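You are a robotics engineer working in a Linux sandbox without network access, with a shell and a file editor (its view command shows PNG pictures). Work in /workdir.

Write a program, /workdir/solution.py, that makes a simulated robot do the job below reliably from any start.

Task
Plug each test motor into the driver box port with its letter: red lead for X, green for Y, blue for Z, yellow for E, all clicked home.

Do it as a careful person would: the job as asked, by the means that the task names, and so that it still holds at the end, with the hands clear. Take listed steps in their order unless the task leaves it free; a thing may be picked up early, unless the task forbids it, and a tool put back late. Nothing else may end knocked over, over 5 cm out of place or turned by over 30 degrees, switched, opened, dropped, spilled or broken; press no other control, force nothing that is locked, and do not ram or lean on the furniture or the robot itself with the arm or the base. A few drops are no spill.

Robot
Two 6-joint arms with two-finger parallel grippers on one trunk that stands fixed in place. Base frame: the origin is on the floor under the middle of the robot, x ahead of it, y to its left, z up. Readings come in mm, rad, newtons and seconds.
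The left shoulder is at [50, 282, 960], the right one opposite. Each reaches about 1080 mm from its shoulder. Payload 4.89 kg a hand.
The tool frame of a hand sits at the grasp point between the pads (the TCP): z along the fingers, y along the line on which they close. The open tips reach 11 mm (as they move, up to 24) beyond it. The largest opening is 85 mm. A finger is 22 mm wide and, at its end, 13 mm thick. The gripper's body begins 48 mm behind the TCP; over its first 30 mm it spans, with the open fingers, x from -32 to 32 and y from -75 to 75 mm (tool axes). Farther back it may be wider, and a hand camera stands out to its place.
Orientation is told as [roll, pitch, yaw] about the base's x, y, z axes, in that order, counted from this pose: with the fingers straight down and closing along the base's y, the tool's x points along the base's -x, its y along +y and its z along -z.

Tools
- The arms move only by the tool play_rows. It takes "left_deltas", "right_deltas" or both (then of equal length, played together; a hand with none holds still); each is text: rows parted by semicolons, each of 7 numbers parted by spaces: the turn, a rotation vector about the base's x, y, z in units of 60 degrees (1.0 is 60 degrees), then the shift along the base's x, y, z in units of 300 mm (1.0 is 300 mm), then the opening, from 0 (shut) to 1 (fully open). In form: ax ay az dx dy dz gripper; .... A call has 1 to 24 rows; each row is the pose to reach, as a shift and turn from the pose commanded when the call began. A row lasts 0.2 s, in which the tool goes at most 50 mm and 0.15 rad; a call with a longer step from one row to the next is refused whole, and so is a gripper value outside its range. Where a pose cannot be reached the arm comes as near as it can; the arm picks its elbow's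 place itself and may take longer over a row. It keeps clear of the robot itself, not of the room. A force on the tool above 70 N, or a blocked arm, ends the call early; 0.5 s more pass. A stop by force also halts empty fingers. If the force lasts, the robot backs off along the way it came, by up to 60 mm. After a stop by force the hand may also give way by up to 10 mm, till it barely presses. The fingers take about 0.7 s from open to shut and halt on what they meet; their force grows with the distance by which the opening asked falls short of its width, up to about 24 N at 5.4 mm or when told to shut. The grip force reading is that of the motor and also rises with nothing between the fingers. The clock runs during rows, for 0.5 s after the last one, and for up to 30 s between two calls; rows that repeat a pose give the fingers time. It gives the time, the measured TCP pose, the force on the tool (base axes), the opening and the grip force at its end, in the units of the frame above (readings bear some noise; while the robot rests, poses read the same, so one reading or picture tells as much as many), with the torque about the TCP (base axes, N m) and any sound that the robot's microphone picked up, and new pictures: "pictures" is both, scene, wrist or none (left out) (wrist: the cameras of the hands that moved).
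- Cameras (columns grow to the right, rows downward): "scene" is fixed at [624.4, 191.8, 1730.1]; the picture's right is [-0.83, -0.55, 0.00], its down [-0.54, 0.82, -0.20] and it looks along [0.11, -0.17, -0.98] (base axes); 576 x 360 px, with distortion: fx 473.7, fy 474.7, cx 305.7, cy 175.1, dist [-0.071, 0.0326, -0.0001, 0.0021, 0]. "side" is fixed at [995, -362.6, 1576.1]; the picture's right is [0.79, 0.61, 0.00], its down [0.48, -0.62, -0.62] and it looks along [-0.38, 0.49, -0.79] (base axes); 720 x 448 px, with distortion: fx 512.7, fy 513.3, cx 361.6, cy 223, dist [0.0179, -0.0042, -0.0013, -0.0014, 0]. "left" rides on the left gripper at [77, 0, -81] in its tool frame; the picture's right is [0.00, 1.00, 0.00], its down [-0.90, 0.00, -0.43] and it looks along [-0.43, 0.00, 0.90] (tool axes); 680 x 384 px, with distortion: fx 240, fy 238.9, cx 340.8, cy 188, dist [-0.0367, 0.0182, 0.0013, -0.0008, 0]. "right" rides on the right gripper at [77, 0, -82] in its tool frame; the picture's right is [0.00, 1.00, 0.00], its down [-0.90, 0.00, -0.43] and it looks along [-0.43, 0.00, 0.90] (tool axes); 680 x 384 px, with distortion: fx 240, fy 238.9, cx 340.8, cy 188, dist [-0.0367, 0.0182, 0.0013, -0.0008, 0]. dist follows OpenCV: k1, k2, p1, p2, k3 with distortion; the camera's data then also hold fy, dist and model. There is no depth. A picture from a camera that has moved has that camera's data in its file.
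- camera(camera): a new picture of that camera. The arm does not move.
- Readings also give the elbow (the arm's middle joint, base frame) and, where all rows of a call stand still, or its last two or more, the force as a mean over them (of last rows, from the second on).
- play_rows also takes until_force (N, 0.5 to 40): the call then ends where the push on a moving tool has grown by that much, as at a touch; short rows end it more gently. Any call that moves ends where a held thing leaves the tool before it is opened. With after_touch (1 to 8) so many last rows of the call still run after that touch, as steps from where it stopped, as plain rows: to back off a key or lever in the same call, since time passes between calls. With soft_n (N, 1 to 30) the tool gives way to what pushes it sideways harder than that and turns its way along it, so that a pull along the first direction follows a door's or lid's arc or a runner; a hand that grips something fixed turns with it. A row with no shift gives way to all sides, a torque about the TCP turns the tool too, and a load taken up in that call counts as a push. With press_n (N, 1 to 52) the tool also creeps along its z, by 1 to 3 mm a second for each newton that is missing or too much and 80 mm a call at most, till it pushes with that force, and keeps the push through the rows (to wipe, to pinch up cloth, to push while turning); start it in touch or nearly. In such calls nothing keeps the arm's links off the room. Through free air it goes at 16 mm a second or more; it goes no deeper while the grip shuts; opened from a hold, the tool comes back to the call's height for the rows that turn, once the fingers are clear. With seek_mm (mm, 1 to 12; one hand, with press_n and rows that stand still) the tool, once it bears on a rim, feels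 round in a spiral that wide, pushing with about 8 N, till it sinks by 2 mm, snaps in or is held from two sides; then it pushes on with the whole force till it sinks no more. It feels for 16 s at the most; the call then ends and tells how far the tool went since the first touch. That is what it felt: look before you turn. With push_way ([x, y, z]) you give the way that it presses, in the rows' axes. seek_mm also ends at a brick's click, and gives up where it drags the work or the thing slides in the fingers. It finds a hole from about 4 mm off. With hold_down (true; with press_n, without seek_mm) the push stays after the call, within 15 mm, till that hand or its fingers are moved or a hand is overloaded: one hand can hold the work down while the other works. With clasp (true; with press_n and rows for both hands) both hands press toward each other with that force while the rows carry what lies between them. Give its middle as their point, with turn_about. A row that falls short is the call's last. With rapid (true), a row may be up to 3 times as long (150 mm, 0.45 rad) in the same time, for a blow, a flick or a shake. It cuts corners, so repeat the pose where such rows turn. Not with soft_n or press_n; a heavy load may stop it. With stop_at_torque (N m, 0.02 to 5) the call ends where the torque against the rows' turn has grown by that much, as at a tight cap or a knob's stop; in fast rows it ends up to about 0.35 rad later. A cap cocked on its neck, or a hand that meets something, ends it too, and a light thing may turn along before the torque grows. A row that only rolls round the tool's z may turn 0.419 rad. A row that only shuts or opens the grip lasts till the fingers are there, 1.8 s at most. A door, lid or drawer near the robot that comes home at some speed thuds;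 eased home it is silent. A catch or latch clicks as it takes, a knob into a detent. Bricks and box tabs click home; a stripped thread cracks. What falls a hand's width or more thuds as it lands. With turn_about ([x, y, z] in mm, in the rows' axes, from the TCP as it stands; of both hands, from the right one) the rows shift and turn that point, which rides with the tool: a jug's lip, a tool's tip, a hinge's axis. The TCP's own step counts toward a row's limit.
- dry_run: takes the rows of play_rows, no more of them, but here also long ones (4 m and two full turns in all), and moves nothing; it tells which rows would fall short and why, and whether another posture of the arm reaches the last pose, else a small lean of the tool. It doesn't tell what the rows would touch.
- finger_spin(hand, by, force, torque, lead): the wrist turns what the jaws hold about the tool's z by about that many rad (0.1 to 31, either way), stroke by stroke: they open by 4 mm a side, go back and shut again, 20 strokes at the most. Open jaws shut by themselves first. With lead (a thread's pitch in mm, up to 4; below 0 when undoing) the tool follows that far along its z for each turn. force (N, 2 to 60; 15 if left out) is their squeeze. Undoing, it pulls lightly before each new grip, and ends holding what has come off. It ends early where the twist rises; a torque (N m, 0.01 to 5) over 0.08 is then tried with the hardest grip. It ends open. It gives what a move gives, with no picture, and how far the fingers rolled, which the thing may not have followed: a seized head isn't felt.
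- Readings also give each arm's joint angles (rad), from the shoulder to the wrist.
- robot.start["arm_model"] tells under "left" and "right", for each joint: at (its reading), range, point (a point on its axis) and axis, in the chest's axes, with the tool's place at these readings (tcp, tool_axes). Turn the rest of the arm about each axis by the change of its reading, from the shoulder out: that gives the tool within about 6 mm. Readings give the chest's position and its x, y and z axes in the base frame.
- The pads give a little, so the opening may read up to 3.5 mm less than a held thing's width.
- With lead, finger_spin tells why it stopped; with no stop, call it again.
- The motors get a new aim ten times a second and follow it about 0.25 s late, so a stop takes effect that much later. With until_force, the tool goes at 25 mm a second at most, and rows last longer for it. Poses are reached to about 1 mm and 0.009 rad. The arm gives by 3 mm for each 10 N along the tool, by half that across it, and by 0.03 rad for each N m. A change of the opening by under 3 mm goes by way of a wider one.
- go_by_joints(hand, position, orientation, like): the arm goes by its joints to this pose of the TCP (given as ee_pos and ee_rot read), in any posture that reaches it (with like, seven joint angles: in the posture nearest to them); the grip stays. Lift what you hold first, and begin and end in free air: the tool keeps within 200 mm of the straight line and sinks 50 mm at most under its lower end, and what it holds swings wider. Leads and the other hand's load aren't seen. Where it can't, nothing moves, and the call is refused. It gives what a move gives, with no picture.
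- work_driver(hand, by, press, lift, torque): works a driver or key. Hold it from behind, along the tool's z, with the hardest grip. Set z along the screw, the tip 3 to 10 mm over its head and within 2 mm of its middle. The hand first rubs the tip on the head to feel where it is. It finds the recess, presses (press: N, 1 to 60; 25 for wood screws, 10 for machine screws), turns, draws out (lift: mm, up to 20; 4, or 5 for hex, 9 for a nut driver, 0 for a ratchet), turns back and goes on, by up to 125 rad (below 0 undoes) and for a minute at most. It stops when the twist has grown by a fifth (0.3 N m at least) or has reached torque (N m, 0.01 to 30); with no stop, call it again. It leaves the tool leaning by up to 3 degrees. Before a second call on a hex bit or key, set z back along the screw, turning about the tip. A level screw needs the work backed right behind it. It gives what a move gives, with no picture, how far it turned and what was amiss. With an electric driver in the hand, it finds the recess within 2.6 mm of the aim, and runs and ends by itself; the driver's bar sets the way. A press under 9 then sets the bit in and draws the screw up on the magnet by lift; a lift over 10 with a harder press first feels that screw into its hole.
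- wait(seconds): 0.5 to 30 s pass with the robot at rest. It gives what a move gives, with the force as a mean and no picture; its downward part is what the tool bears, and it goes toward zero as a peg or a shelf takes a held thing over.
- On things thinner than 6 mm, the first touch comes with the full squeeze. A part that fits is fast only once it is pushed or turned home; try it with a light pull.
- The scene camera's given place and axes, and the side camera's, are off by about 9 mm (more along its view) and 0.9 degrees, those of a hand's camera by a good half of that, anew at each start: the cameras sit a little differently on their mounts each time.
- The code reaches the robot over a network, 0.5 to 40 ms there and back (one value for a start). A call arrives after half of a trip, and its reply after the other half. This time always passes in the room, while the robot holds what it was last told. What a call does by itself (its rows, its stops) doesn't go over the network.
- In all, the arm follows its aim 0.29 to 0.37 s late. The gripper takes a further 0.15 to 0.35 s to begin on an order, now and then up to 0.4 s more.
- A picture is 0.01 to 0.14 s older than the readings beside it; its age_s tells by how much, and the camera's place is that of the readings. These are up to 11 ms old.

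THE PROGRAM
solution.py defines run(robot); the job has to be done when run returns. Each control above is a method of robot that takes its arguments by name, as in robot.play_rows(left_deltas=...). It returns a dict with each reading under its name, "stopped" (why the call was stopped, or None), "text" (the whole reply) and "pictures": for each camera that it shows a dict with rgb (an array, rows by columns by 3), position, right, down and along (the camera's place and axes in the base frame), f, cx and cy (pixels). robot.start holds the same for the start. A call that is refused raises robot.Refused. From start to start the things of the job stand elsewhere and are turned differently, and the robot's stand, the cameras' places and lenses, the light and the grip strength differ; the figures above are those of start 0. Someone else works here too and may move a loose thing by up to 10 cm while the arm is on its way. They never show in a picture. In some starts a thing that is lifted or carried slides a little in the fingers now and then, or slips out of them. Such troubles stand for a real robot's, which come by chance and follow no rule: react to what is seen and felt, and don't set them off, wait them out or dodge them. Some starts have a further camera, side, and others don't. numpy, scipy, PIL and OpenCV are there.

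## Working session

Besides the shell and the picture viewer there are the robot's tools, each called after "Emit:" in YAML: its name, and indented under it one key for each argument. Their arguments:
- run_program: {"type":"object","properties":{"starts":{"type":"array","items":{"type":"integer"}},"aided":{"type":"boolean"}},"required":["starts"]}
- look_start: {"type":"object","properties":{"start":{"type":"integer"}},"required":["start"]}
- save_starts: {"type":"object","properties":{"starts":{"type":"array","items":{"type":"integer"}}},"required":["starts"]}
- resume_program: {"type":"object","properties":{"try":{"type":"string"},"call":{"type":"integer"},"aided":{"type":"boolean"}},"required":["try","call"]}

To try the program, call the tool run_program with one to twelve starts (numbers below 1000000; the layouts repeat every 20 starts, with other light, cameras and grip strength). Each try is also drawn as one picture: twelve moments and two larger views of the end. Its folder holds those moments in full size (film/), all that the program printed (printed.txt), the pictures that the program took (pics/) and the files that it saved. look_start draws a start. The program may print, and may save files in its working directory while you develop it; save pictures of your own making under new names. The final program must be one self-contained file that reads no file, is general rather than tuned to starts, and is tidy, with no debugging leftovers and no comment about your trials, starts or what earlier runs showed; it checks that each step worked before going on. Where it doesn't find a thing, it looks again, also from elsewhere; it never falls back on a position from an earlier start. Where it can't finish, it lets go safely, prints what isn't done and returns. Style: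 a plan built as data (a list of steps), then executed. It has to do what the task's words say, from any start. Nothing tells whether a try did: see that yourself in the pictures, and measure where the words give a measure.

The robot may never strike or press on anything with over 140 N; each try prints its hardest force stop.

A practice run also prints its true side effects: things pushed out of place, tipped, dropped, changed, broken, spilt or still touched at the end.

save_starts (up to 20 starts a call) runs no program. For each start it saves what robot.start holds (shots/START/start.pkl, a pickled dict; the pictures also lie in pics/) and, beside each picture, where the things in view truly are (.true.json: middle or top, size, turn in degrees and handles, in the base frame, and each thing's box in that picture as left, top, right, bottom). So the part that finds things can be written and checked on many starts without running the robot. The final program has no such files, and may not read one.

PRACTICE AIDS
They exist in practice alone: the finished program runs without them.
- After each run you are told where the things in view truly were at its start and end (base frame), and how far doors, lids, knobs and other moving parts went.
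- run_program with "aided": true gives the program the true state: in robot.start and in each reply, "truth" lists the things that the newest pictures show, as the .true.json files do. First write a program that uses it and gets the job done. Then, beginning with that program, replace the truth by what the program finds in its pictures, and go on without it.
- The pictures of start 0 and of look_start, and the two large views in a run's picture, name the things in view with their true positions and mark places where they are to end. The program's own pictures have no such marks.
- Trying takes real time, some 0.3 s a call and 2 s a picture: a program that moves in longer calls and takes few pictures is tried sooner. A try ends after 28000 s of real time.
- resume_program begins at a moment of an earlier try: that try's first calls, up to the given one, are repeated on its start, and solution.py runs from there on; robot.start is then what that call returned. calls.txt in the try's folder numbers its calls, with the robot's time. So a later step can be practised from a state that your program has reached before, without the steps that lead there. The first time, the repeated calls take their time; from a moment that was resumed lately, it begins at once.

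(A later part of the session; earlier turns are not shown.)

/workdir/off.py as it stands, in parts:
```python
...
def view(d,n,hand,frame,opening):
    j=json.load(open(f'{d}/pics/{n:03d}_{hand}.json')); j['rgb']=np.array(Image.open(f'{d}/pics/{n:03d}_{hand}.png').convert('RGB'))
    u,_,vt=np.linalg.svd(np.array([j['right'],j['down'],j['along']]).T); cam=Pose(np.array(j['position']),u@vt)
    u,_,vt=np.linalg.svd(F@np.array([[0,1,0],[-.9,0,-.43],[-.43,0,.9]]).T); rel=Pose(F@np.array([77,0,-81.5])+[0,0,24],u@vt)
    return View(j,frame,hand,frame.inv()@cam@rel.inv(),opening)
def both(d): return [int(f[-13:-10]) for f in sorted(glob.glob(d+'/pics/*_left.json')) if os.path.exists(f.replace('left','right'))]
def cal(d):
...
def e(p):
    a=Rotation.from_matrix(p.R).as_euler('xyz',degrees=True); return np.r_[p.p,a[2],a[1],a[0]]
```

Emit:
run_program:
  starts: [320,321,322,323,324,325,326,327,328,329]

```text
start 320: the program ran to its end; ended at 678 s after 265 calls; force stops 0; side effects: none; picture: runs/032_start320/film.png
truly, at the start (base frame, mm): red motor lead middle [776.0, 141.0, 742.0]; red plug middle [826.0, 324.0, 746.0], turned -15.0 degrees; red plug middle [725.0, -42.0, 746.0], turned 165.0 degrees; green motor lead middle [702.0, 27.0, 742.0]; green plug middle [710.0, 217.0, 746.0], turned -2.0 degrees; green plug middle [694.0, -162.0, 746.0], turned 178.0 degrees; blue motor lead middle [863.0, 135.0, 742.0]; blue plug middle [865.0, 321.0, 746.0], turned -12.0 degrees; blue plug middle [875.0, -52.0, 746.0], turned 177.0 degrees; yellow motor lead middle [864.0, 91.0, 744.0]; yellow plug middle [881.0, 279.0, 746.0], turned -1.0 degrees; yellow plug middle [856.0, -96.0, 746.0], turned -178.0 degrees; flank rib middle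 [737.0, -303.0, 778.0], turned -90.0 degrees; loin rib middle [737.0, -395.0, 773.0], turned -90.0 degrees; chest rib middle [849.0, -303.0, 781.0], turned -90.0 degrees; dinosaur spine middle [793.0, -425.0, 772.0], turned -90.0 degrees
truly, at the end (base frame, mm): red motor lead middle [798.0, 12.0, 754.0]; red plug middle [880.0, 127.0, 766.0], turned -90.0 degrees; red plug middle [880.0, -80.0, 766.0], turned -90.0 degrees; green motor lead middle [790.0, 193.0, 753.0]; green plug middle [880.0, 295.0, 766.0], turned -90.0 degrees; green plug middle [880.0, 88.0, 766.0], turned -90.0 degrees; blue motor lead middle [790.0, -48.0, 752.0]; blue plug middle [880.0, 51.0, 766.0], turned -90.0 degrees; blue plug middle [880.0, -155.0, 766.0], turned -90.0 degrees; yellow motor lead middle [790.0, 114.0, 752.0]; yellow plug middle [880.0, 220.0, 766.0], turned -90.0 degrees; yellow plug middle [880.0, 13.0, 766.0], turned -90.0 degrees; flank rib middle [737.0, -303.0, 778.0], turned -90.0 degrees; chest rib middle [849.0, -303.0, 781.0], turned -90.0 degrees; neck frill middle [905.0, -307.0, 780.0], turned -90.0 degrees; loin rib middle [737.0, -395.0, 773.0], turned -90.0 degrees
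All four leads are clicked home.

start 321: the program ran to its end; ended at 521 s after 210 calls; force stops 0; side effects: none; picture: runs/032_start321/film.png
truly, at the start (base frame, mm): red motor lead middle [800.0, 98.0, 742.0]; red plug middle [812.0, 288.0, 746.0], turned -3.0 degrees; red plug middle [789.0, -91.0, 746.0], turned 177.0 degrees; green motor lead middle [761.0, 160.0, 743.0]; green plug middle [732.0, 341.0, 746.0], turned 21.0 degrees; green plug middle [715.0, -20.0, 746.0], turned 151.0 degrees; blue motor lead middle [720.0, 70.0, 742.0]; blue plug middle [694.0, 258.0, 746.0], turned 5.0 degrees; blue plug middle [730.0, -117.0, 746.0], turned 174.0 degrees; yellow motor lead middle [874.0, 73.0, 742.0]; yellow plug middle [866.0, 263.0, 746.0], turned 2.0 degrees; yellow plug middle [881.0, -117.0, 746.0], turned -178.0 degrees; flank rib middle [737.0, -303.0, 778.0], turned -90.0 degrees; loin rib middle [737.0, -395.0, 773.0], turned -90.0 degrees; chest rib middle [849.0, -303.0, 781.0], turned -90.0 degrees; dinosaur spine middle [793.0, -425.0, 772.0], turned -90.0 degrees
truly, at the end (base frame, mm): red motor lead middle [790.0, 21.0, 752.0]; red plug middle [880.0, 126.0, 766.0], turned -90.0 degrees; red plug middle [880.0, -80.0, 766.0], turned -90.0 degrees; green motor lead middle [790.0, 191.0, 754.0]; green plug middle [880.0, 294.0, 766.0], turned -90.0 degrees; green plug middle [880.0, 89.0, 766.0], turned -90.0 degrees; blue motor lead middle [789.0, -52.0, 754.0]; blue plug middle [880.0, 51.0, 766.0], turned -90.0 degrees; blue plug middle [880.0, -155.0, 766.0], turned -90.0 degrees; yellow motor lead middle [791.0, 111.0, 752.0]; yellow plug middle [880.0, 220.0, 766.0], turned -90.0 degrees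; yellow plug middle [880.0, 13.0, 766.0], turned -90.0 degrees; flank rib middle [737.0, -303.0, 778.0], turned -90.0 degrees; chest rib middle [849.0, -303.0, 781.0], turned -90.0 degrees; neck frill middle [905.0, -307.0, 780.0], turned -90.0 degrees; loin rib middle [737.0, -395.0, 773.0], turned -90.0 degrees
All four leads are clicked home.

start 322: the program ran to its end; ended at 514 s after 206 calls; force stops 0; side effects: none; picture: runs/032_start322/film.png
truly, at the start (base frame, mm): red motor lead middle [816.0, 168.0, 742.0]; red plug middle [800.0, 357.0, 746.0], turned 6.0 degrees; red plug middle [822.0, -21.0, 746.0], turned -179.0 degrees; green motor lead middle [650.0, 141.0, 742.0]; green plug middle [642.0, 331.0, 746.0], turned 3.0 degrees; green plug middle [659.0, -49.0, 746.0], turned -177.0 degrees; blue motor lead middle [696.0, 73.0, 742.0]; blue plug middle [701.0, 263.0, 746.0], turned -2.0 degrees; blue plug middle [691.0, -117.0, 746.0], turned 178.0 degrees; yellow motor lead middle [790.0, 100.0, 742.0]; yellow plug middle [768.0, 288.0, 746.0], turned 8.0 degrees; yellow plug middle [806.0, -89.0, 746.0], turned -177.0 degrees; flank rib middle [687.0, -253.0, 778.0], turned -90.0 degrees; loin rib middle [687.0, -345.0, 773.0], turned -90.0 degrees; chest rib middle [799.0, -253.0, 781.0], turned -90.0 degrees; dinosaur spine middle [743.0, -375.0, 772.0], turned -90.0 degrees
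truly, at the end (base frame, mm): red motor lead middle [740.0, 77.0, 753.0]; red plug middle [830.0, 176.0, 767.0], turned -89.0 degrees; red plug middle [830.0, -30.0, 766.0], turned -90.0 degrees; green motor lead middle [740.0, 241.0, 754.0]; green plug middle [830.0, 345.0, 766.0], turned -90.0 degrees; green plug middle [830.0, 138.0, 766.0], turned -90.0 degrees; blue motor lead middle [742.0, 10.0, 753.0]; blue plug middle [830.0, 100.0, 766.0], turned -90.0 degrees; blue plug middle [830.0, -105.0, 766.0], turned -90.0 degrees; yellow motor lead middle [740.0, 169.0, 753.0]; yellow plug middle [830.0, 269.0, 766.0], turned -90.0 degrees; yellow plug middle [830.0, 63.0, 766.0], turned -90.0 degrees; flank rib middle [687.0, -253.0, 778.0], turned -90.0 degrees; chest rib middle [799.0, -253.0, 781.0], turned -90.0 degrees; neck frill middle [855.0, -257.0, 780.0], turned -90.0 degrees; loin rib middle [687.0, -345.0, 773.0], turned -90.0 degrees
All four leads are clicked home.

start 323: the program ran to its end; ended at 597 s after 227 calls; force stops 0; side effects: none; picture: runs/032_start323/film.png
truly, at the start (base frame, mm): red motor lead middle [757.0, 95.0, 742.0]; red plug middle [770.0, 284.0, 746.0], turned -4.0 degrees; red plug middle [744.0, -95.0, 746.0], turned 176.0 degrees; green motor lead middle [689.0, -33.0, 742.0]; green plug middle [677.0, 156.0, 746.0], turned 4.0 degrees; green plug middle [701.0, -223.0, 746.0], turned -176.0 degrees; blue motor lead middle [748.0, 213.0, 742.0]; blue plug middle [784.0, 400.0, 746.0], turned -11.0 degrees; blue plug middle [711.0, 27.0, 746.0], turned 169.0 degrees; yellow motor lead middle [792.0, -17.0, 742.0]; yellow plug middle [788.0, 173.0, 746.0], turned 1.0 degrees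; yellow plug middle [796.0, -207.0, 746.0], turned -179.0 degrees; flank rib middle [687.0, -303.0, 778.0], turned -90.0 degrees; chest rib middle [799.0, -303.0, 781.0], turned -90.0 degrees; loin rib middle [687.0, -395.0, 773.0], turned -90.0 degrees
truly, at the end (base frame, mm): red motor lead middle [740.0, 22.0, 752.0]; red plug middle [830.0, 126.0, 766.0], turned -90.0 degrees; red plug middle [830.0, -80.0, 766.0], turned -90.0 degrees; green motor lead middle [740.0, 189.0, 754.0]; green plug middle [830.0, 295.0, 766.0], turned -90.0 degrees; green plug middle [830.0, 89.0, 766.0], turned -90.0 degrees; blue motor lead middle [740.0, -51.0, 754.0]; blue plug middle [830.0, 50.0, 766.0], turned -90.0 degrees; blue plug middle [830.0, -155.0, 766.0], turned -90.0 degrees; yellow motor lead middle [741.0, 111.0, 752.0]; yellow plug middle [830.0, 220.0, 766.0], turned -90.0 degrees; yellow plug middle [830.0, 13.0, 766.0], turned -90.0 degrees; flank rib middle [687.0, -303.0, 778.0], turned -90.0 degrees; chest rib middle [799.0, -303.0, 781.0], turned -90.0 degrees; neck frill middle [855.0, -307.0, 780.0], turned -90.0 degrees; loin rib middle [687.0, -395.0, 773.0], turned -90.0 degrees
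All four leads are clicked home.

start 324: the program ran to its end; ended at 578 s after 225 calls; force stops 0; side effects: none; picture: runs/032_start324/film.png
truly, at the start (base frame, mm): red motor lead middle [791.0, 60.0, 742.0]; red plug middle [799.0, 250.0, 746.0], turned -2.0 degrees; red plug middle [783.0, -130.0, 746.0], turned 178.0 degrees; green motor lead middle [726.0, 178.0, 742.0]; green plug middle [750.0, 366.0, 746.0], turned -7.0 degrees; green plug middle [703.0, -11.0, 746.0], turned 173.0 degrees; blue motor lead middle [787.0, 238.0, 742.0]; blue plug middle [827.0, 424.0, 746.0], turned -12.0 degrees; blue plug middle [747.0, 53.0, 746.0], turned 168.0 degrees; yellow motor lead middle [817.0, 136.0, 742.0]; yellow plug middle [820.0, 326.0, 746.0], turned -4.0 degrees; yellow plug middle [821.0, -54.0, 746.0], turned -179.0 degrees; flank rib middle [737.0, -253.0, 778.0], turned -90.0 degrees; loin rib middle [737.0, -345.0, 773.0], turned -90.0 degrees
truly, at the end (base frame, mm): red motor lead middle [790.0, 71.0, 752.0]; red plug middle [880.0, 177.0, 766.0], turned -90.0 degrees; red plug middle [880.0, -30.0, 766.0], turned -90.0 degrees; green motor lead middle [790.0, 242.0, 754.0]; green plug middle [880.0, 345.0, 766.0], turned -90.0 degrees; green plug middle [880.0, 138.0, 766.0], turned -90.0 degrees; blue motor lead middle [790.0, -1.0, 754.0]; blue plug middle [880.0, 101.0, 766.0], turned -90.0 degrees; blue plug middle [880.0, -106.0, 766.0], turned -90.0 degrees; yellow motor lead middle [791.0, 162.0, 752.0]; yellow plug middle [880.0, 270.0, 766.0], turned -90.0 degrees; yellow plug middle [880.0, 63.0, 766.0], turned -90.0 degrees; flank rib middle [737.0, -253.0, 778.0], turned -90.0 degrees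; chest rib middle [849.0, -253.0, 781.0], turned -90.0 degrees; neck frill middle [905.0, -257.0, 780.0], turned -90.0 degrees; loin rib middle [737.0, -345.0, 773.0], turned -90.0 degrees
All four leads are clicked home.

start 325: the program ran to its end; ended at 572 s after 224 calls; force stops 0; side effects: none; picture: runs/032_start325/film.png
truly, at the start (base frame, mm): red motor lead middle [771.0, 135.0, 742.0]; red plug middle [747.0, 324.0, 746.0], turned 7.0 degrees; red plug middle [794.0, -53.0, 746.0], turned -173.0 degrees; green motor lead middle [705.0, -52.0, 742.0]; green plug middle [716.0, 138.0, 746.0], turned -3.0 degrees; green plug middle [694.0, -242.0, 746.0], turned 177.0 degrees; blue motor lead middle [726.0, 10.0, 742.0]; blue plug middle [735.0, 199.0, 746.0], turned -3.0 degrees; blue plug middle [717.0, -180.0, 746.0], turned 177.0 degrees; yellow motor lead middle [834.0, 46.0, 742.0]; yellow plug middle [840.0, 236.0, 746.0], turned -2.0 degrees; yellow plug middle [829.0, -144.0, 746.0], turned 178.0 degrees; flank rib middle [737.0, -303.0, 778.0], turned -90.0 degrees; loin rib middle [737.0, -395.0, 773.0], turned -90.0 degrees; chest rib middle [849.0, -303.0, 781.0], turned -90.0 degrees; dinosaur spine middle [793.0, -425.0, 772.0], turned -90.0 degrees
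truly, at the end (base frame, mm): red motor lead middle [790.0, 25.0, 755.0]; red plug middle [880.0, 127.0, 766.0], turned -90.0 degrees; red plug middle [880.0, -80.0, 766.0], turned -90.0 degrees; green motor lead middle [790.0, 192.0, 753.0]; green plug middle [880.0, 295.0, 766.0], turned -90.0 degrees; green plug middle [880.0, 89.0, 766.0], turned -90.0 degrees; blue motor lead middle [795.0, -38.0, 753.0]; blue plug middle [880.0, 51.0, 766.0], turned -90.0 degrees; blue plug middle [880.0, -155.0, 766.0], turned -90.0 degrees; yellow motor lead middle [791.0, 111.0, 752.0]; yellow plug middle [880.0, 220.0, 766.0], turned -90.0 degrees; yellow plug middle [880.0, 13.0, 766.0], turned -90.0 degrees; flank rib middle [737.0, -303.0, 778.0], turned -90.0 degrees; chest rib middle [849.0, -303.0, 781.0], turned -90.0 degrees; neck frill middle [905.0, -307.0, 780.0], turned -90.0 degrees; loin rib middle [737.0, -395.0, 773.0], turned -90.0 degrees
All four leads are clicked home.

start 326: the program ran to its end; ended at 559 s after 211 calls; force stops 0; side effects: none; picture: runs/032_start326/film.png
truly, at the start (base frame, mm): red motor lead middle [827.0, 122.0, 742.0]; red plug middle [832.0, 312.0, 746.0], turned -1.0 degrees; red plug middle [823.0, -68.0, 746.0], turned 179.0 degrees; green motor lead middle [648.0, 102.0, 742.0]; green plug middle [663.0, 291.0, 746.0], turned -5.0 degrees; green plug middle [633.0, -88.0, 746.0], turned 175.0 degrees; blue motor lead middle [730.0, -17.0, 744.0]; blue plug middle [700.0, 166.0, 746.0], turned -3.0 degrees; blue plug middle [785.0, -197.0, 746.0], turned -167.0 degrees; yellow motor lead middle [752.0, 89.0, 742.0]; yellow plug middle [769.0, 277.0, 746.0], turned -5.0 degrees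; yellow plug middle [722.0, -99.0, 746.0], turned 171.0 degrees; flank rib middle [687.0, -303.0, 778.0], turned -90.0 degrees; loin rib middle [687.0, -395.0, 773.0], turned -90.0 degrees; chest rib middle [799.0, -303.0, 781.0], turned -90.0 degrees; dinosaur spine middle [743.0, -425.0, 772.0], turned -90.0 degrees
truly, at the end (base frame, mm): red motor lead middle [741.0, 28.0, 752.0]; red plug middle [830.0, 126.0, 766.0], turned -90.0 degrees; red plug middle [830.0, -80.0, 766.0], turned -90.0 degrees; green motor lead middle [740.0, 193.0, 754.0]; green plug middle [830.0, 295.0, 766.0], turned -90.0 degrees; green plug middle [830.0, 89.0, 766.0], turned -90.0 degrees; blue motor lead middle [741.0, -45.0, 753.0]; blue plug middle [830.0, 50.0, 766.0], turned -90.0 degrees; blue plug middle [830.0, -155.0, 766.0], turned -90.0 degrees; yellow motor lead middle [742.0, 106.0, 753.0]; yellow plug middle [830.0, 220.0, 767.0], turned -90.0 degrees; yellow plug middle [830.0, 13.0, 766.0], turned -90.0 degrees; flank rib middle [687.0, -303.0, 778.0], turned -90.0 degrees; chest rib middle [799.0, -303.0, 781.0], turned -90.0 degrees; neck frill middle [855.0, -307.0, 780.0], turned -90.0 degrees; loin rib middle [687.0, -395.0, 773.0], turned -90.0 degrees
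All four leads are clicked home.

start 327: the program ran to its end; ended at 1346 s after 519 calls; force stops 0; side effects: none; picture: runs/032_start327/film.png
truly, at the start (base frame, mm): red motor lead middle [788.0, 253.0, 742.0]; red plug middle [823.0, 440.0, 746.0], turned -11.0 degrees; red plug middle [768.0, 64.0, 746.0], turned 179.0 degrees; green motor lead middle [747.0, 16.0, 742.0]; green plug middle [719.0, 204.0, 746.0], turned 6.0 degrees; green plug middle [777.0, -172.0, 746.0], turned -171.0 degrees; blue motor lead middle [705.0, 194.0, 742.0]; blue plug middle [681.0, 382.0, 746.0], turned 7.0 degrees; blue plug middle [729.0, 5.0, 746.0], turned -173.0 degrees; yellow motor lead middle [797.0, 1.0, 744.0]; yellow plug middle [764.0, 186.0, 746.0], turned 10.0 degrees; yellow plug middle [853.0, -174.0, 749.0], turned -169.0 degrees; flank rib middle [687.0, -253.0, 778.0], turned -90.0 degrees; loin rib middle [687.0, -345.0, 773.0], turned -90.0 degrees; chest rib middle [799.0, -253.0, 781.0], turned -90.0 degrees; dinosaur spine middle [743.0, -375.0, 772.0], turned -90.0 degrees
truly, at the end (base frame, mm): red motor lead middle [743.0, 63.0, 751.0]; red plug middle [830.0, 177.0, 766.0], turned -89.0 degrees; red plug middle [830.0, -30.0, 766.0], turned -90.0 degrees; green motor lead middle [740.0, 241.0, 753.0]; green plug middle [830.0, 345.0, 766.0], turned -90.0 degrees; green plug middle [830.0, 139.0, 766.0], turned -90.0 degrees; blue motor lead middle [740.0, 0.0, 752.0]; blue plug middle [830.0, 100.0, 766.0], turned -90.0 degrees; blue plug middle [830.0, -105.0, 766.0], turned -90.0 degrees; yellow motor lead middle [741.0, -30.0, 746.0]; yellow plug middle [620.0, 109.0, 746.0], turned 5.0 degrees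; yellow plug middle [844.0, -175.0, 750.0], turned 174.0 degrees; flank rib middle [687.0, -253.0, 778.0], turned -90.0 degrees; chest rib middle [799.0, -253.0, 781.0], turned -90.0 degrees; neck frill middle [855.0, -257.0, 780.0], turned -90.0 degrees; loin rib middle [687.0, -345.0, 773.0], turned -90.0 degrees
Not done: no plug is clicked home in port E, motor E.

start 328: the program ran to its end; ended at 599 s after 233 calls; force stops 0; side effects: none; picture: runs/032_start328/film.png
truly, at the start (base frame, mm): red motor lead middle [862.0, 178.0, 743.0]; red plug middle [875.0, 361.0, 746.0], turned 11.0 degrees; red plug middle [765.0, 28.0, 750.0], turned 130.0 degrees; green motor lead middle [782.0, 128.0, 742.0]; green plug middle [784.0, 318.0, 746.0], turned -1.0 degrees; green plug middle [779.0, -62.0, 746.0], turned 179.0 degrees; blue motor lead middle [728.0, -4.0, 742.0]; blue plug middle [764.0, 183.0, 746.0], turned -11.0 degrees; blue plug middle [693.0, -190.0, 746.0], turned 169.0 degrees; yellow motor lead middle [832.0, 2.0, 744.0]; yellow plug middle [792.0, 180.0, 750.0], turned 27.0 degrees; yellow plug middle [808.0, -184.0, 746.0], turned 164.0 degrees; flank rib middle [737.0, -303.0, 778.0], turned -90.0 degrees; loin rib middle [737.0, -395.0, 773.0], turned -90.0 degrees; chest rib middle [849.0, -303.0, 781.0], turned -90.0 degrees
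truly, at the end (base frame, mm): red motor lead middle [790.0, 24.0, 753.0]; red plug middle [880.0, 127.0, 766.0], turned -90.0 degrees; red plug middle [880.0, -81.0, 766.0], turned -90.0 degrees; green motor lead middle [791.0, 188.0, 752.0]; green plug middle [880.0, 295.0, 766.0], turned -90.0 degrees; green plug middle [880.0, 88.0, 766.0], turned -90.0 degrees; blue motor lead middle [792.0, -42.0, 754.0]; blue plug middle [880.0, 50.0, 766.0], turned -90.0 degrees; blue plug middle [880.0, -155.0, 766.0], turned -90.0 degrees; yellow motor lead middle [790.0, 115.0, 754.0]; yellow plug middle [880.0, 220.0, 766.0], turned -90.0 degrees; yellow plug middle [880.0, 13.0, 766.0], turned -90.0 degrees; flank rib middle [737.0, -303.0, 778.0], turned -90.0 degrees; chest rib middle [849.0, -303.0, 781.0], turned -90.0 degrees; neck frill middle [905.0, -307.0, 780.0], turned -90.0 degrees; loin rib middle [737.0, -395.0, 773.0], turned -90.0 degrees
All four leads are clicked home.

start 329: the program ran to its end; ended at 583 s after 206 calls; force stops 0; side effects: none; picture: runs/032_start329/film.png
truly, at the start (base frame, mm): red motor lead middle [850.0, 197.0, 742.0]; red plug middle [832.0, 387.0, 746.0], turned 8.0 degrees; red plug middle [864.0, 8.0, 746.0], turned -175.0 degrees; green motor lead middle [771.0, 118.0, 742.0]; green plug middle [821.0, 301.0, 746.0], turned -17.0 degrees; green plug middle [718.0, -64.0, 746.0], turned 164.0 degrees; blue motor lead middle [782.0, -36.0, 744.0]; blue plug middle [745.0, 150.0, 746.0], turned 12.0 degrees; blue plug middle [812.0, -223.0, 746.0], turned -171.0 degrees; yellow motor lead middle [834.0, 31.0, 742.0]; yellow plug middle [830.0, 221.0, 746.0], turned 1.0 degrees;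 yellow plug middle [837.0, -159.0, 746.0], turned -179.0 degrees; flank rib middle [737.0, -303.0, 778.0], turned -90.0 degrees; loin rib middle [737.0, -395.0, 773.0], turned -90.0 degrees; chest rib middle [849.0, -303.0, 781.0], turned -90.0 degrees; dinosaur spine middle [793.0, -425.0, 772.0], turned -90.0 degrees
truly, at the end (base frame, mm): red motor lead middle [791.0, 28.0, 752.0]; red plug middle [880.0, 127.0, 766.0], turned -90.0 degrees; red plug middle [880.0, -80.0, 766.0], turned -90.0 degrees; green motor lead middle [790.0, 191.0, 754.0]; green plug middle [880.0, 295.0, 766.0], turned -90.0 degrees; green plug middle [880.0, 88.0, 766.0], turned -90.0 degrees; blue motor lead middle [792.0, -42.0, 753.0]; blue plug middle [880.0, 51.0, 766.0], turned -90.0 degrees; blue plug middle [880.0, -155.0, 766.0], turned -90.0 degrees; yellow motor lead middle [790.0, 114.0, 753.0]; yellow plug middle [880.0, 220.0, 766.0], turned -90.0 degrees; yellow plug middle [880.0, 13.0, 766.0], turned -90.0 degrees; flank rib middle [737.0, -303.0, 778.0], turned -90.0 degrees; chest rib middle [849.0, -303.0, 781.0], turned -90.0 degrees; neck frill middle [905.0, -307.0, 780.0], turned -90.0 degrees; large tail bone middle [849.0, -393.0, 769.0], turned -90.0 degrees
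All four leads are clicked home.
```

Emit:
run_program:
  starts: [330,331,332,333,334,335,336,337,338,339]

```text
start 330: the program ran to its end; ended at 528 s after 211 calls; force stops 0; side effects: none; picture: runs/033_start330/film.png
truly, at the start (base frame, mm): red motor lead middle [792.0, -2.0, 742.0]; red plug middle [747.0, 178.0, 746.0], turned 4.0 degrees; red plug middle [830.0, -182.0, 746.0], turned 179.0 degrees; green motor lead middle [665.0, -17.0, 742.0]; green plug middle [644.0, 172.0, 746.0], turned 6.0 degrees; green plug middle [687.0, -206.0, 746.0], turned -174.0 degrees; blue motor lead middle [727.0, 157.0, 742.0]; blue plug middle [741.0, 346.0, 746.0], turned -4.0 degrees; blue plug middle [712.0, -33.0, 746.0], turned 176.0 degrees; yellow motor lead middle [801.0, -21.0, 744.0]; yellow plug middle [804.0, 168.0, 746.0], turned 1.0 degrees; yellow plug middle [792.0, -211.0, 746.0], turned 178.0 degrees; flank rib middle [687.0, -303.0, 778.0], turned -90.0 degrees; loin rib middle [687.0, -395.0, 773.0], turned -90.0 degrees; chest rib middle [799.0, -303.0, 781.0], turned -90.0 degrees; dinosaur spine middle [743.0, -425.0, 772.0], turned -90.0 degrees
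truly, at the end (base frame, mm): red motor lead middle [741.0, 28.0, 752.0]; red plug middle [830.0, 126.0, 766.0], turned -90.0 degrees; red plug middle [830.0, -80.0, 766.0], turned -90.0 degrees; green motor lead middle [740.0, 190.0, 755.0]; green plug middle [830.0, 295.0, 766.0], turned -90.0 degrees; green plug middle [830.0, 89.0, 766.0], turned -90.0 degrees; blue motor lead middle [740.0, -51.0, 754.0]; blue plug middle [830.0, 51.0, 766.0], turned -90.0 degrees; blue plug middle [830.0, -155.0, 766.0], turned -90.0 degrees; yellow motor lead middle [740.0, 115.0, 753.0]; yellow plug middle [830.0, 220.0, 766.0], turned -90.0 degrees; yellow plug middle [830.0, 13.0, 766.0], turned -90.0 degrees; flank rib middle [687.0, -303.0, 778.0], turned -90.0 degrees; chest rib middle [799.0, -303.0, 781.0], turned -90.0 degrees; neck frill middle [855.0, -307.0, 780.0], turned -90.0 degrees; loin rib middle [687.0, -395.0, 773.0], turned -90.0 degrees
All four leads are clicked home.

start 331: the program ran to its end; ended at 544 s after 215 calls; force stops 0; side effects: none; picture: runs/033_start331/film.png
truly, at the start (base frame, mm): red motor lead middle [835.0, 122.0, 744.0]; red plug middle [778.0, 302.0, 746.0], turned 14.0 degrees; red plug middle [881.0, -60.0, 746.0], turned -172.0 degrees; green motor lead middle [715.0, 74.0, 742.0]; green plug middle [725.0, 264.0, 746.0], turned -6.0 degrees; green plug middle [720.0, -115.0, 746.0], turned -177.0 degrees; blue motor lead middle [726.0, 145.0, 744.0]; blue plug middle [701.0, 331.0, 746.0], turned 3.0 degrees; blue plug middle [741.0, -42.0, 746.0], turned 175.0 degrees; yellow motor lead middle [847.0, 139.0, 742.0]; yellow plug middle [837.0, 325.0, 746.0], turned 10.0 degrees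; yellow plug middle [838.0, -50.0, 746.0], turned -178.0 degrees; flank rib middle [737.0, -303.0, 778.0], turned -90.0 degrees; loin rib middle [737.0, -395.0, 773.0], turned -90.0 degrees; chest rib middle [849.0, -303.0, 781.0], turned -90.0 degrees
truly, at the end (base frame, mm): red motor lead middle [790.0, 25.0, 752.0]; red plug middle [880.0, 127.0, 766.0], turned -90.0 degrees; red plug middle [880.0, -80.0, 766.0], turned -90.0 degrees; green motor lead middle [790.0, 190.0, 754.0]; green plug middle [880.0, 295.0, 766.0], turned -90.0 degrees; green plug middle [880.0, 89.0, 766.0], turned -90.0 degrees; blue motor lead middle [790.0, -55.0, 753.0]; blue plug middle [880.0, 51.0, 766.0], turned -90.0 degrees; blue plug middle [880.0, -155.0, 766.0], turned -90.0 degrees; yellow motor lead middle [791.0, 112.0, 752.0]; yellow plug middle [880.0, 220.0, 766.0], turned -90.0 degrees; yellow plug middle [880.0, 13.0, 766.0], turned -90.0 degrees; flank rib middle [737.0, -303.0, 778.0], turned -90.0 degrees; chest rib middle [849.0, -303.0, 781.0], turned -90.0 degrees; neck frill middle [905.0, -307.0, 780.0], turned -90.0 degrees; loin rib middle [737.0, -395.0, 773.0], turned -90.0 degrees
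All four leads are clicked home.

start 332: the program ran to its end; ended at 565 s after 214 calls; force stops 0; side effects: none; picture: runs/033_start332/film.png
truly, at the start (base frame, mm): red motor lead middle [858.0, -22.0, 742.0]; red plug middle [859.0, 168.0, 746.0], turned 0.0 degrees; red plug middle [857.0, -212.0, 746.0], turned 180.0 degrees; green motor lead middle [747.0, 8.0, 745.0]; green plug middle [721.0, 193.0, 746.0], turned 16.0 degrees; green plug middle [752.0, -181.0, 746.0], turned -178.0 degrees; blue motor lead middle [741.0, 74.0, 743.0]; blue plug middle [741.0, 263.0, 746.0], turned 1.0 degrees; blue plug middle [730.0, -113.0, 746.0], turned 166.0 degrees; yellow motor lead middle [814.0, -1.0, 742.0]; yellow plug middle [814.0, 189.0, 746.0], turned 0.0 degrees; yellow plug middle [815.0, -191.0, 746.0], turned -180.0 degrees; flank rib middle [737.0, -303.0, 778.0], turned -90.0 degrees; loin rib middle [737.0, -395.0, 773.0], turned -90.0 degrees; chest rib middle [849.0, -303.0, 781.0], turned -90.0 degrees; dinosaur spine middle [793.0, -425.0, 772.0], turned -90.0 degrees
truly, at the end (base frame, mm): red motor lead middle [790.0, 29.0, 754.0]; red plug middle [880.0, 126.0, 766.0], turned -90.0 degrees; red plug middle [879.0, -80.0, 767.0], turned -92.0 degrees; green motor lead middle [790.0, 191.0, 754.0]; green plug middle [880.0, 295.0, 766.0], turned -90.0 degrees; green plug middle [880.0, 88.0, 766.0], turned -90.0 degrees; blue motor lead middle [789.0, -53.0, 754.0]; blue plug middle [880.0, 50.0, 766.0], turned -90.0 degrees; blue plug middle [880.0, -156.0, 766.0], turned -90.0 degrees; yellow motor lead middle [790.0, 114.0, 753.0]; yellow plug middle [880.0, 220.0, 766.0], turned -90.0 degrees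; yellow plug middle [880.0, 13.0, 766.0], turned -90.0 degrees; flank rib middle [737.0, -303.0, 778.0], turned -90.0 degrees; chest rib middle [849.0, -303.0, 781.0], turned -90.0 degrees; neck frill middle [905.0, -307.0, 780.0], turned -90.0 degrees; loin rib middle [737.0, -395.0, 773.0], turned -90.0 degrees
All four leads are clicked home.

start 333: the program ran to its end; ended at 495 s after 187 calls; force stops 0; side effects: none; picture: runs/033_start333/film.png
truly, at the start (base frame, mm): red motor lead middle [764.0, 199.0, 742.0]; red plug middle [788.0, 387.0, 746.0], turned -7.0 degrees; red plug middle [742.0, 10.0, 746.0], turned 175.0 degrees; green motor lead middle [667.0, 128.0, 742.0]; green plug middle [659.0, 318.0, 746.0], turned 1.0 degrees; green plug middle [677.0, -61.0, 746.0], turned -177.0 degrees; blue motor lead middle [718.0, 33.0, 742.0]; blue plug middle [679.0, 219.0, 746.0], turned 11.0 degrees; blue plug middle [757.0, -153.0, 746.0], turned -168.0 degrees; yellow motor lead middle [812.0, 9.0, 742.0]; yellow plug middle [804.0, 199.0, 746.0], turned 2.0 degrees; yellow plug middle [820.0, -180.0, 746.0], turned -178.0 degrees; flank rib middle [687.0, -303.0, 778.0], turned -90.0 degrees; loin rib middle [687.0, -395.0, 773.0], turned -90.0 degrees; chest rib middle [799.0, -303.0, 781.0], turned -90.0 degrees; dinosaur spine middle [743.0, -425.0, 772.0], turned -90.0 degrees
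truly, at the end (base frame, mm): red motor lead middle [739.0, 22.0, 755.0]; red plug middle [830.0, 127.0, 766.0], turned -90.0 degrees; red plug middle [830.0, -80.0, 766.0], turned -90.0 degrees; green motor lead middle [740.0, 191.0, 753.0]; green plug middle [830.0, 295.0, 766.0], turned -90.0 degrees; green plug middle [830.0, 89.0, 766.0], turned -90.0 degrees; blue motor lead middle [740.0, -49.0, 753.0]; blue plug middle [830.0, 51.0, 766.0], turned -90.0 degrees; blue plug middle [830.0, -155.0, 766.0], turned -90.0 degrees; yellow motor lead middle [741.0, 112.0, 751.0]; yellow plug middle [830.0, 220.0, 766.0], turned -90.0 degrees; yellow plug middle [830.0, 13.0, 766.0], turned -90.0 degrees; flank rib middle [687.0, -303.0, 778.0], turned -90.0 degrees; chest rib middle [799.0, -303.0, 781.0], turned -90.0 degrees; neck frill middle [855.0, -307.0, 780.0], turned -90.0 degrees; loin rib middle [687.0, -395.0, 773.0], turned -90.0 degrees
All four leads are clicked home.

start 334: the program ran to its end; ended at 498 s after 192 calls; force stops 0; side effects: none; picture: runs/033_start334/film.png
truly, at the start (base frame, mm): red motor lead middle [727.0, 74.0, 744.0]; red plug middle [737.0, 255.0, 746.0], turned -21.0 degrees; red plug middle [755.0, -110.0, 746.0], turned -175.0 degrees; green motor lead middle [662.0, 95.0, 742.0]; green plug middle [672.0, 285.0, 746.0], turned -3.0 degrees; green plug middle [652.0, -94.0, 746.0], turned 177.0 degrees; blue motor lead middle [718.0, 214.0, 743.0]; blue plug middle [769.0, 397.0, 746.0], turned -16.0 degrees; blue plug middle [665.0, 33.0, 746.0], turned 162.0 degrees; yellow motor lead middle [755.0, 121.0, 742.0]; yellow plug middle [793.0, 305.0, 746.0], turned -9.0 degrees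; yellow plug middle [712.0, -63.0, 746.0], turned 170.0 degrees; flank rib middle [687.0, -253.0, 778.0], turned -90.0 degrees; loin rib middle [687.0, -345.0, 773.0], turned -90.0 degrees; chest rib middle [799.0, -253.0, 781.0], turned -90.0 degrees; dinosaur spine middle [743.0, -375.0, 772.0], turned -90.0 degrees
truly, at the end (base frame, mm): red motor lead middle [742.0, 69.0, 753.0]; red plug middle [830.0, 177.0, 766.0], turned -90.0 degrees; red plug middle [830.0, -30.0, 766.0], turned -90.0 degrees; green motor lead middle [740.0, 241.0, 754.0]; green plug middle [830.0, 345.0, 766.0], turned -90.0 degrees; green plug middle [830.0, 139.0, 766.0], turned -90.0 degrees; blue motor lead middle [745.0, 12.0, 756.0]; blue plug middle [830.0, 101.0, 766.0], turned -90.0 degrees; blue plug middle [830.0, -105.0, 766.0], turned -90.0 degrees; yellow motor lead middle [741.0, 162.0, 751.0]; yellow plug middle [830.0, 270.0, 766.0], turned -90.0 degrees; yellow plug middle [830.0, 63.0, 766.0], turned -90.0 degrees; flank rib middle [687.0, -253.0, 778.0], turned -90.0 degrees; chest rib middle [799.0, -253.0, 781.0], turned -90.0 degrees; neck frill middle [855.0, -257.0, 780.0], turned -90.0 degrees; loin rib middle [687.0, -345.0, 773.0], turned -90.0 degrees
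All four leads are clicked home.

start 335: the program ran to its end; ended at 681 s after 262 calls; force stops 0; side effects: none; picture: runs/033_start335/film.png
truly, at the start (base frame, mm): red motor lead middle [784.0, 155.0, 743.0]; red plug middle [781.0, 345.0, 746.0], turned 0.0 degrees; red plug middle [779.0, -34.0, 746.0], turned 176.0 degrees; green motor lead middle [840.0, -36.0, 742.0]; green plug middle [880.0, 149.0, 746.0], turned -7.0 degrees; green plug middle [803.0, -222.0, 746.0], turned 169.0 degrees; blue motor lead middle [784.0, 23.0, 742.0]; blue plug middle [761.0, 212.0, 746.0], turned 9.0 degrees; blue plug middle [799.0, -167.0, 746.0], turned -176.0 degrees; yellow motor lead middle [854.0, 26.0, 744.0]; yellow plug middle [856.0, 216.0, 746.0], turned -10.0 degrees; yellow plug middle [861.0, -164.0, 746.0], turned 177.0 degrees; flank rib middle [737.0, -303.0, 778.0], turned -90.0 degrees; loin rib middle [737.0, -395.0, 773.0], turned -90.0 degrees; chest rib middle [849.0, -303.0, 781.0], turned -90.0 degrees
truly, at the end (base frame, mm): red motor lead middle [789.0, 22.0, 755.0]; red plug middle [880.0, 127.0, 766.0], turned -90.0 degrees; red plug middle [880.0, -80.0, 766.0], turned -90.0 degrees; green motor lead middle [791.0, 190.0, 751.0]; green plug middle [880.0, 295.0, 766.0], turned -90.0 degrees; green plug middle [880.0, 89.0, 766.0], turned -90.0 degrees; blue motor lead middle [792.0, -41.0, 753.0]; blue plug middle [880.0, 50.0, 766.0], turned -90.0 degrees; blue plug middle [880.0, -155.0, 766.0], turned -90.0 degrees; yellow motor lead middle [790.0, 120.0, 753.0]; yellow plug middle [880.0, 219.0, 766.0], turned -90.0 degrees; yellow plug middle [880.0, 13.0, 767.0], turned -90.0 degrees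; flank rib middle [737.0, -303.0, 778.0], turned -90.0 degrees; chest rib middle [849.0, -303.0, 781.0], turned -90.0 degrees; neck frill middle [905.0, -307.0, 780.0], turned -90.0 degrees; loin rib middle [737.0, -395.0, 773.0], turned -90.0 degrees
What was held has slipped out of the fingers.
All four leads are clicked home.

start 336: the program ran to its end; ended at 974 s after 390 calls; force stops 1, the hardest at 70 N; side effects: none; picture: runs/033_start336/film.png
truly, at the start (base frame, mm): red motor lead middle [825.0, 232.0, 744.0]; red plug middle [754.0, 406.0, 746.0], turned 18.0 degrees; red plug middle [879.0, 53.0, 746.0], turned -172.0 degrees; green motor lead middle [794.0, 3.0, 743.0]; green plug middle [674.0, 122.0, 746.0], turned 71.0 degrees; green plug middle [818.0, -175.0, 746.0], turned 172.0 degrees; blue motor lead middle [811.0, 40.0, 744.0]; blue plug middle [876.0, 218.0, 746.0], turned -19.0 degrees; blue plug middle [763.0, -143.0, 746.0], turned 169.0 degrees; yellow motor lead middle [804.0, 113.0, 745.0]; yellow plug middle [864.0, 291.0, 747.0], turned -10.0 degrees; yellow plug middle [730.0, -60.0, 746.0], turned 161.0 degrees; flank rib middle [737.0, -253.0, 778.0], turned -90.0 degrees; loin rib middle [737.0, -345.0, 773.0], turned -90.0 degrees; chest rib middle [849.0, -253.0, 781.0], turned -90.0 degrees; dinosaur spine middle [793.0, -375.0, 772.0], turned -90.0 degrees
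truly, at the end (base frame, mm): red motor lead middle [791.0, 81.0, 755.0]; red plug middle [880.0, 176.0, 766.0], turned -90.0 degrees; red plug middle [880.0, -30.0, 766.0], turned -90.0 degrees; green motor lead middle [796.0, 225.0, 755.0]; green plug middle [880.0, 345.0, 767.0], turned -90.0 degrees; green plug middle [880.0, 139.0, 766.0], turned -91.0 degrees; blue motor lead middle [791.0, 6.0, 753.0]; blue plug middle [880.0, 101.0, 766.0], turned -90.0 degrees; blue plug middle [880.0, -105.0, 766.0], turned -90.0 degrees; yellow motor lead middle [790.0, 169.0, 754.0]; yellow plug middle [880.0, 270.0, 766.0], turned -90.0 degrees; yellow plug middle [880.0, 63.0, 766.0], turned -90.0 degrees; flank rib middle [737.0, -253.0, 778.0], turned -90.0 degrees; chest rib middle [849.0, -253.0, 781.0], turned -90.0 degrees; neck frill middle [905.0, -257.0, 780.0], turned -90.0 degrees; loin rib middle [737.0, -345.0, 773.0], turned -90.0 degrees
What was held has slipped out of the fingers.
What was held has slipped out of the fingers.
All four leads are clicked home.

start 337: the program ran to its end; ended at 656 s after 242 calls; force stops 0; side effects: none; picture: runs/033_start337/film.png
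truly, at the start (base frame, mm): red motor lead middle [777.0, 213.0, 744.0]; red plug middle [802.0, 401.0, 746.0], turned -4.0 degrees; red plug middle [731.0, 29.0, 746.0], turned 164.0 degrees; green motor lead middle [688.0, 81.0, 742.0]; green plug middle [640.0, 265.0, 746.0], turned 7.0 degrees; green plug middle [745.0, -101.0, 746.0], turned -168.0 degrees; blue motor lead middle [703.0, 218.0, 744.0]; blue plug middle [744.0, 404.0, 746.0], turned -10.0 degrees; blue plug middle [650.0, 36.0, 746.0], turned 161.0 degrees; yellow motor lead middle [766.0, 140.0, 743.0]; yellow plug middle [728.0, 326.0, 750.0], turned 5.0 degrees; yellow plug middle [807.0, -46.0, 746.0], turned -176.0 degrees; flank rib middle [687.0, -253.0, 778.0], turned -90.0 degrees; loin rib middle [687.0, -345.0, 773.0], turned -90.0 degrees; chest rib middle [799.0, -253.0, 781.0], turned -90.0 degrees
truly, at the end (base frame, mm): red motor lead middle [740.0, 74.0, 754.0]; red plug middle [830.0, 177.0, 766.0], turned -90.0 degrees; red plug middle [830.0, -30.0, 766.0], turned -90.0 degrees; green motor lead middle [740.0, 244.0, 754.0]; green plug middle [830.0, 344.0, 766.0], turned -90.0 degrees; green plug middle [830.0, 138.0, 766.0], turned -90.0 degrees; blue motor lead middle [740.0, 2.0, 752.0]; blue plug middle [830.0, 100.0, 766.0], turned -90.0 degrees; blue plug middle [830.0, -105.0, 766.0], turned -90.0 degrees; yellow motor lead middle [742.0, 159.0, 753.0]; yellow plug middle [830.0, 270.0, 766.0], turned -90.0 degrees; yellow plug middle [830.0, 63.0, 766.0], turned -90.0 degrees; flank rib middle [687.0, -253.0, 778.0], turned -90.0 degrees; chest rib middle [799.0, -253.0, 781.0], turned -90.0 degrees; neck frill middle [855.0, -257.0, 780.0], turned -90.0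 degrees; loin rib middle [687.0, -345.0, 773.0], turned -90.0 degrees
All four leads are clicked home.

start 338: the program ran to its end; ended at 527 s after 190 calls; force stops 0; side effects: none; picture: runs/033_start338/film.png
truly, at the start (base frame, mm): red motor lead middle [820.0, 175.0, 742.0]; red plug middle [857.0, 361.0, 746.0], turned 0.0 degrees; red plug middle [788.0, -11.0, 746.0], turned -175.0 degrees; green motor lead middle [693.0, 107.0, 742.0]; green plug middle [689.0, 297.0, 746.0], turned 1.0 degrees; green plug middle [697.0, -83.0, 746.0], turned -179.0 degrees; blue motor lead middle [732.0, 2.0, 742.0]; blue plug middle [766.0, 189.0, 746.0], turned -10.0 degrees; blue plug middle [698.0, -185.0, 746.0], turned 170.0 degrees; yellow motor lead middle [835.0, 96.0, 744.0]; yellow plug middle [799.0, 283.0, 746.0], turned 12.0 degrees; yellow plug middle [865.0, -91.0, 746.0], turned -170.0 degrees; flank rib middle [737.0, -303.0, 778.0], turned -90.0 degrees
truly, at the end (base frame, mm): red motor lead middle [791.0, 28.0, 752.0]; red plug middle [880.0, 127.0, 766.0], turned -90.0 degrees; red plug middle [880.0, -80.0, 766.0], turned -90.0 degrees; green motor lead middle [790.0, 193.0, 753.0]; green plug middle [880.0, 294.0, 766.0], turned -90.0 degrees; green plug middle [880.0, 88.0, 766.0], turned -90.0 degrees; blue motor lead middle [791.0, -43.0, 753.0]; blue plug middle [880.0, 51.0, 766.0], turned -90.0 degrees; blue plug middle [880.0, -155.0, 766.0], turned -90.0 degrees; yellow motor lead middle [796.0, 101.0, 754.0]; yellow plug middle [880.0, 220.0, 766.0], turned -90.0 degrees; yellow plug middle [880.0, 13.0, 766.0], turned -90.0 degrees; flank rib middle [737.0, -303.0, 778.0], turned -90.0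 degrees; chest rib middle [849.0, -303.0, 781.0], turned -90.0 degrees; neck frill middle [905.0, -307.0, 780.0], turned -90.0 degrees; loin rib middle [737.0, -395.0, 773.0], turned -90.0 degrees
All four leads are clicked home.

start 339: the program ran to its end; ended at 547 s after 214 calls; force stops 0; side effects: none; picture: runs/033_start339/film.png
truly, at the start (base frame, mm): red motor lead middle [780.0, 209.0, 748.0]; red plug middle [809.0, 396.0, 746.0], turned -6.0 degrees; red plug middle [727.0, 30.0, 746.0], turned 156.0 degrees; green motor lead middle [662.0, 25.0, 742.0]; green plug middle [653.0, 215.0, 746.0], turned 3.0 degrees; green plug middle [671.0, -165.0, 746.0], turned -177.0 degrees; blue motor lead middle [758.0, 146.0, 742.0]; blue plug middle [765.0, 333.0, 746.0], turned -10.0 degrees; blue plug middle [752.0, -41.0, 746.0], turned 169.0 degrees; yellow motor lead middle [810.0, 29.0, 742.0]; yellow plug middle [791.0, 218.0, 746.0], turned 5.0 degrees; yellow plug middle [829.0, -160.0, 746.0], turned -174.0 degrees; flank rib middle [687.0, -253.0, 778.0], turned -90.0 degrees; loin rib middle [687.0, -345.0, 773.0], turned -90.0 degrees; chest rib middle [799.0, -253.0, 781.0], turned -90.0 degrees; dinosaur spine middle [743.0, -375.0, 772.0], turned -90.0 degrees
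truly, at the end (base frame, mm): red motor lead middle [740.0, 77.0, 753.0]; red plug middle [830.0, 177.0, 766.0], turned -90.0 degrees; red plug middle [830.0, -30.0, 766.0], turned -90.0 degrees; green motor lead middle [740.0, 241.0, 753.0]; green plug middle [830.0, 345.0, 766.0], turned -90.0 degrees; green plug middle [830.0, 138.0, 766.0], turned -90.0 degrees; blue motor lead middle [740.0, 2.0, 752.0]; blue plug middle [830.0, 100.0, 766.0], turned -90.0 degrees; blue plug middle [830.0, -105.0, 766.0], turned -90.0 degrees; yellow motor lead middle [742.0, 156.0, 753.0]; yellow plug middle [830.0, 270.0, 766.0], turned -90.0 degrees; yellow plug middle [830.0, 63.0, 766.0], turned -90.0 degrees; flank rib middle [687.0, -253.0, 778.0], turned -90.0 degrees; chest rib middle [799.0, -253.0, 781.0], turned -90.0 degrees; neck frill middle [855.0, -257.0, 780.0], turned -90.0 degrees; loin rib middle [687.0, -345.0, 773.0], turned -90.0 degrees
All four leads are clicked home.
```

View /workdir/runs/033_start336/film.png

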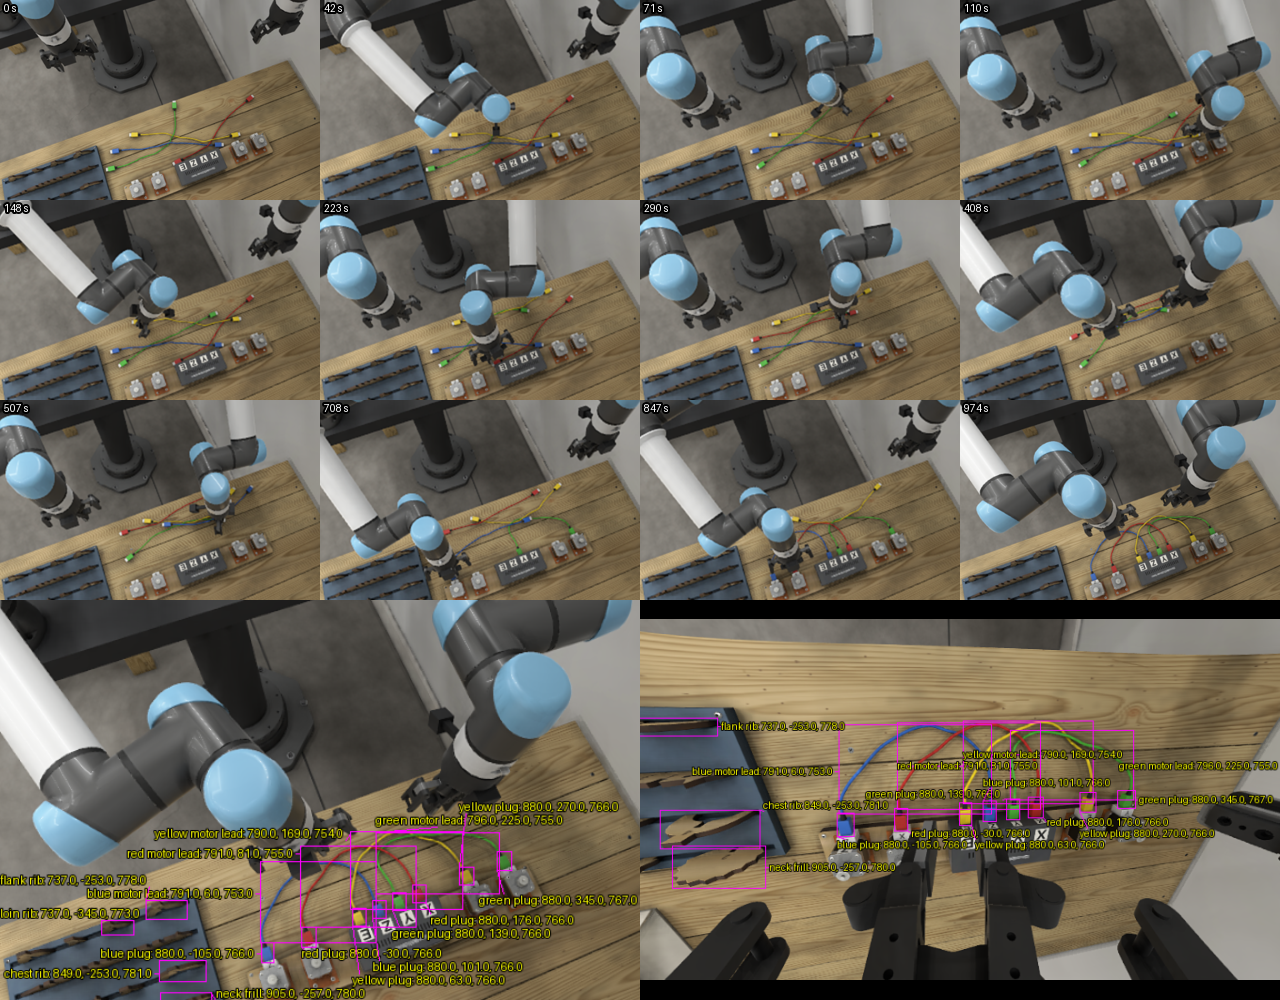

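```bash
cd /workdir && cat > t44.py <<'E'
from off import *
d=sys.argv[1]; fr,m=cal(d)
last=0
for f in sorted(glob.glob(d+'/pics/*_[lr]*.json')):
    n=int(os.path.basename(f)[:3]); h='left' if 'left' in f else 'right'
    if n in both(d):
        if h=='left': print('\nS%d'%n,end=' ')
        continue
    v=view(d,n,h,fr,23.0); a=e(v.pose); print('%d%s(%.0f %.0f %.0f|%.0f)'%(n,h[0],*a[:4]),end=' ')
E
python t44.py runs/033_start336; cut -d' ' -f4- runs/033_start336/calls.txt | sort | uniq -c
```

```text
S0 
S1 
S3 
S5 
S6 
S8 
S9 13r(-212 0 53|161) 
S23 27l(-194 91 55|110) 
S38 42l(-25 168 56|82) 
S49 53l(-24 169 58|-8) 
S64 67r(-148 -155 52|-110) 
S76 80l(-80 193 50|79) 
S90 93r(-183 -137 52|-113) 
S102 105l(-14 -69 57|10) 
S115 119r(-80 -83 54|-79) 
S130 133l(-139 57 49|82) 
S143 145l(-144 51 53|85) 
S154 157l(-21 99 57|-21) 
S167 169l(-68 113 51|71) 
S179 182l(-204 121 52|95) 
S192 194l(-157 99 56|61) 
S204 206l(-130 119 56|66) 
S216 218l(-95 139 55|65) 
S229 231l(-69 137 56|58) 
S240 242l(-70 138 54|58) 
S249 252r(-85 -219 54|-76) 259r(-87 -216 6|-77) 261r(-26 20 26|0) 
S271 273l(-70 148 55|56) 278l(-73 146 6|57) 280l(-27 225 26|0) 
S289 291r(-153 -58 58|-95) 296r(-158 -55 14|-94) 300r(-29 -225 32|0) 
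S307 309r(-16 -226 72|-1) 313r(-14 -225 24|-1) 314r(-14 -225 24|-1) 
S320 322l(-114 88 59|94) 326l(-114 89 10|84) 328l(-26 -16 24|0) 
S340 342l(-203 171 53|104) 347l(-205 167 4|102) 349l(-30 57 23|0) 
S361 363r(-178 -227 53|-91) 370r(-176 -227 5|-92) 372r(-28 -150 24|-0) 
S384 386l(-195 260 52|116) 390l(-193 256 5|115) 392l(-32 150 24|-0) 
S400 403r(-196 -143 53|-117) 407r(-197 -142 4|-117) 410r(-28 -55 25|0) 
S418 420l(-13 -23 73|-0) 
S430 432l(-14 223 73|0) 
S441     390 play_rows
```

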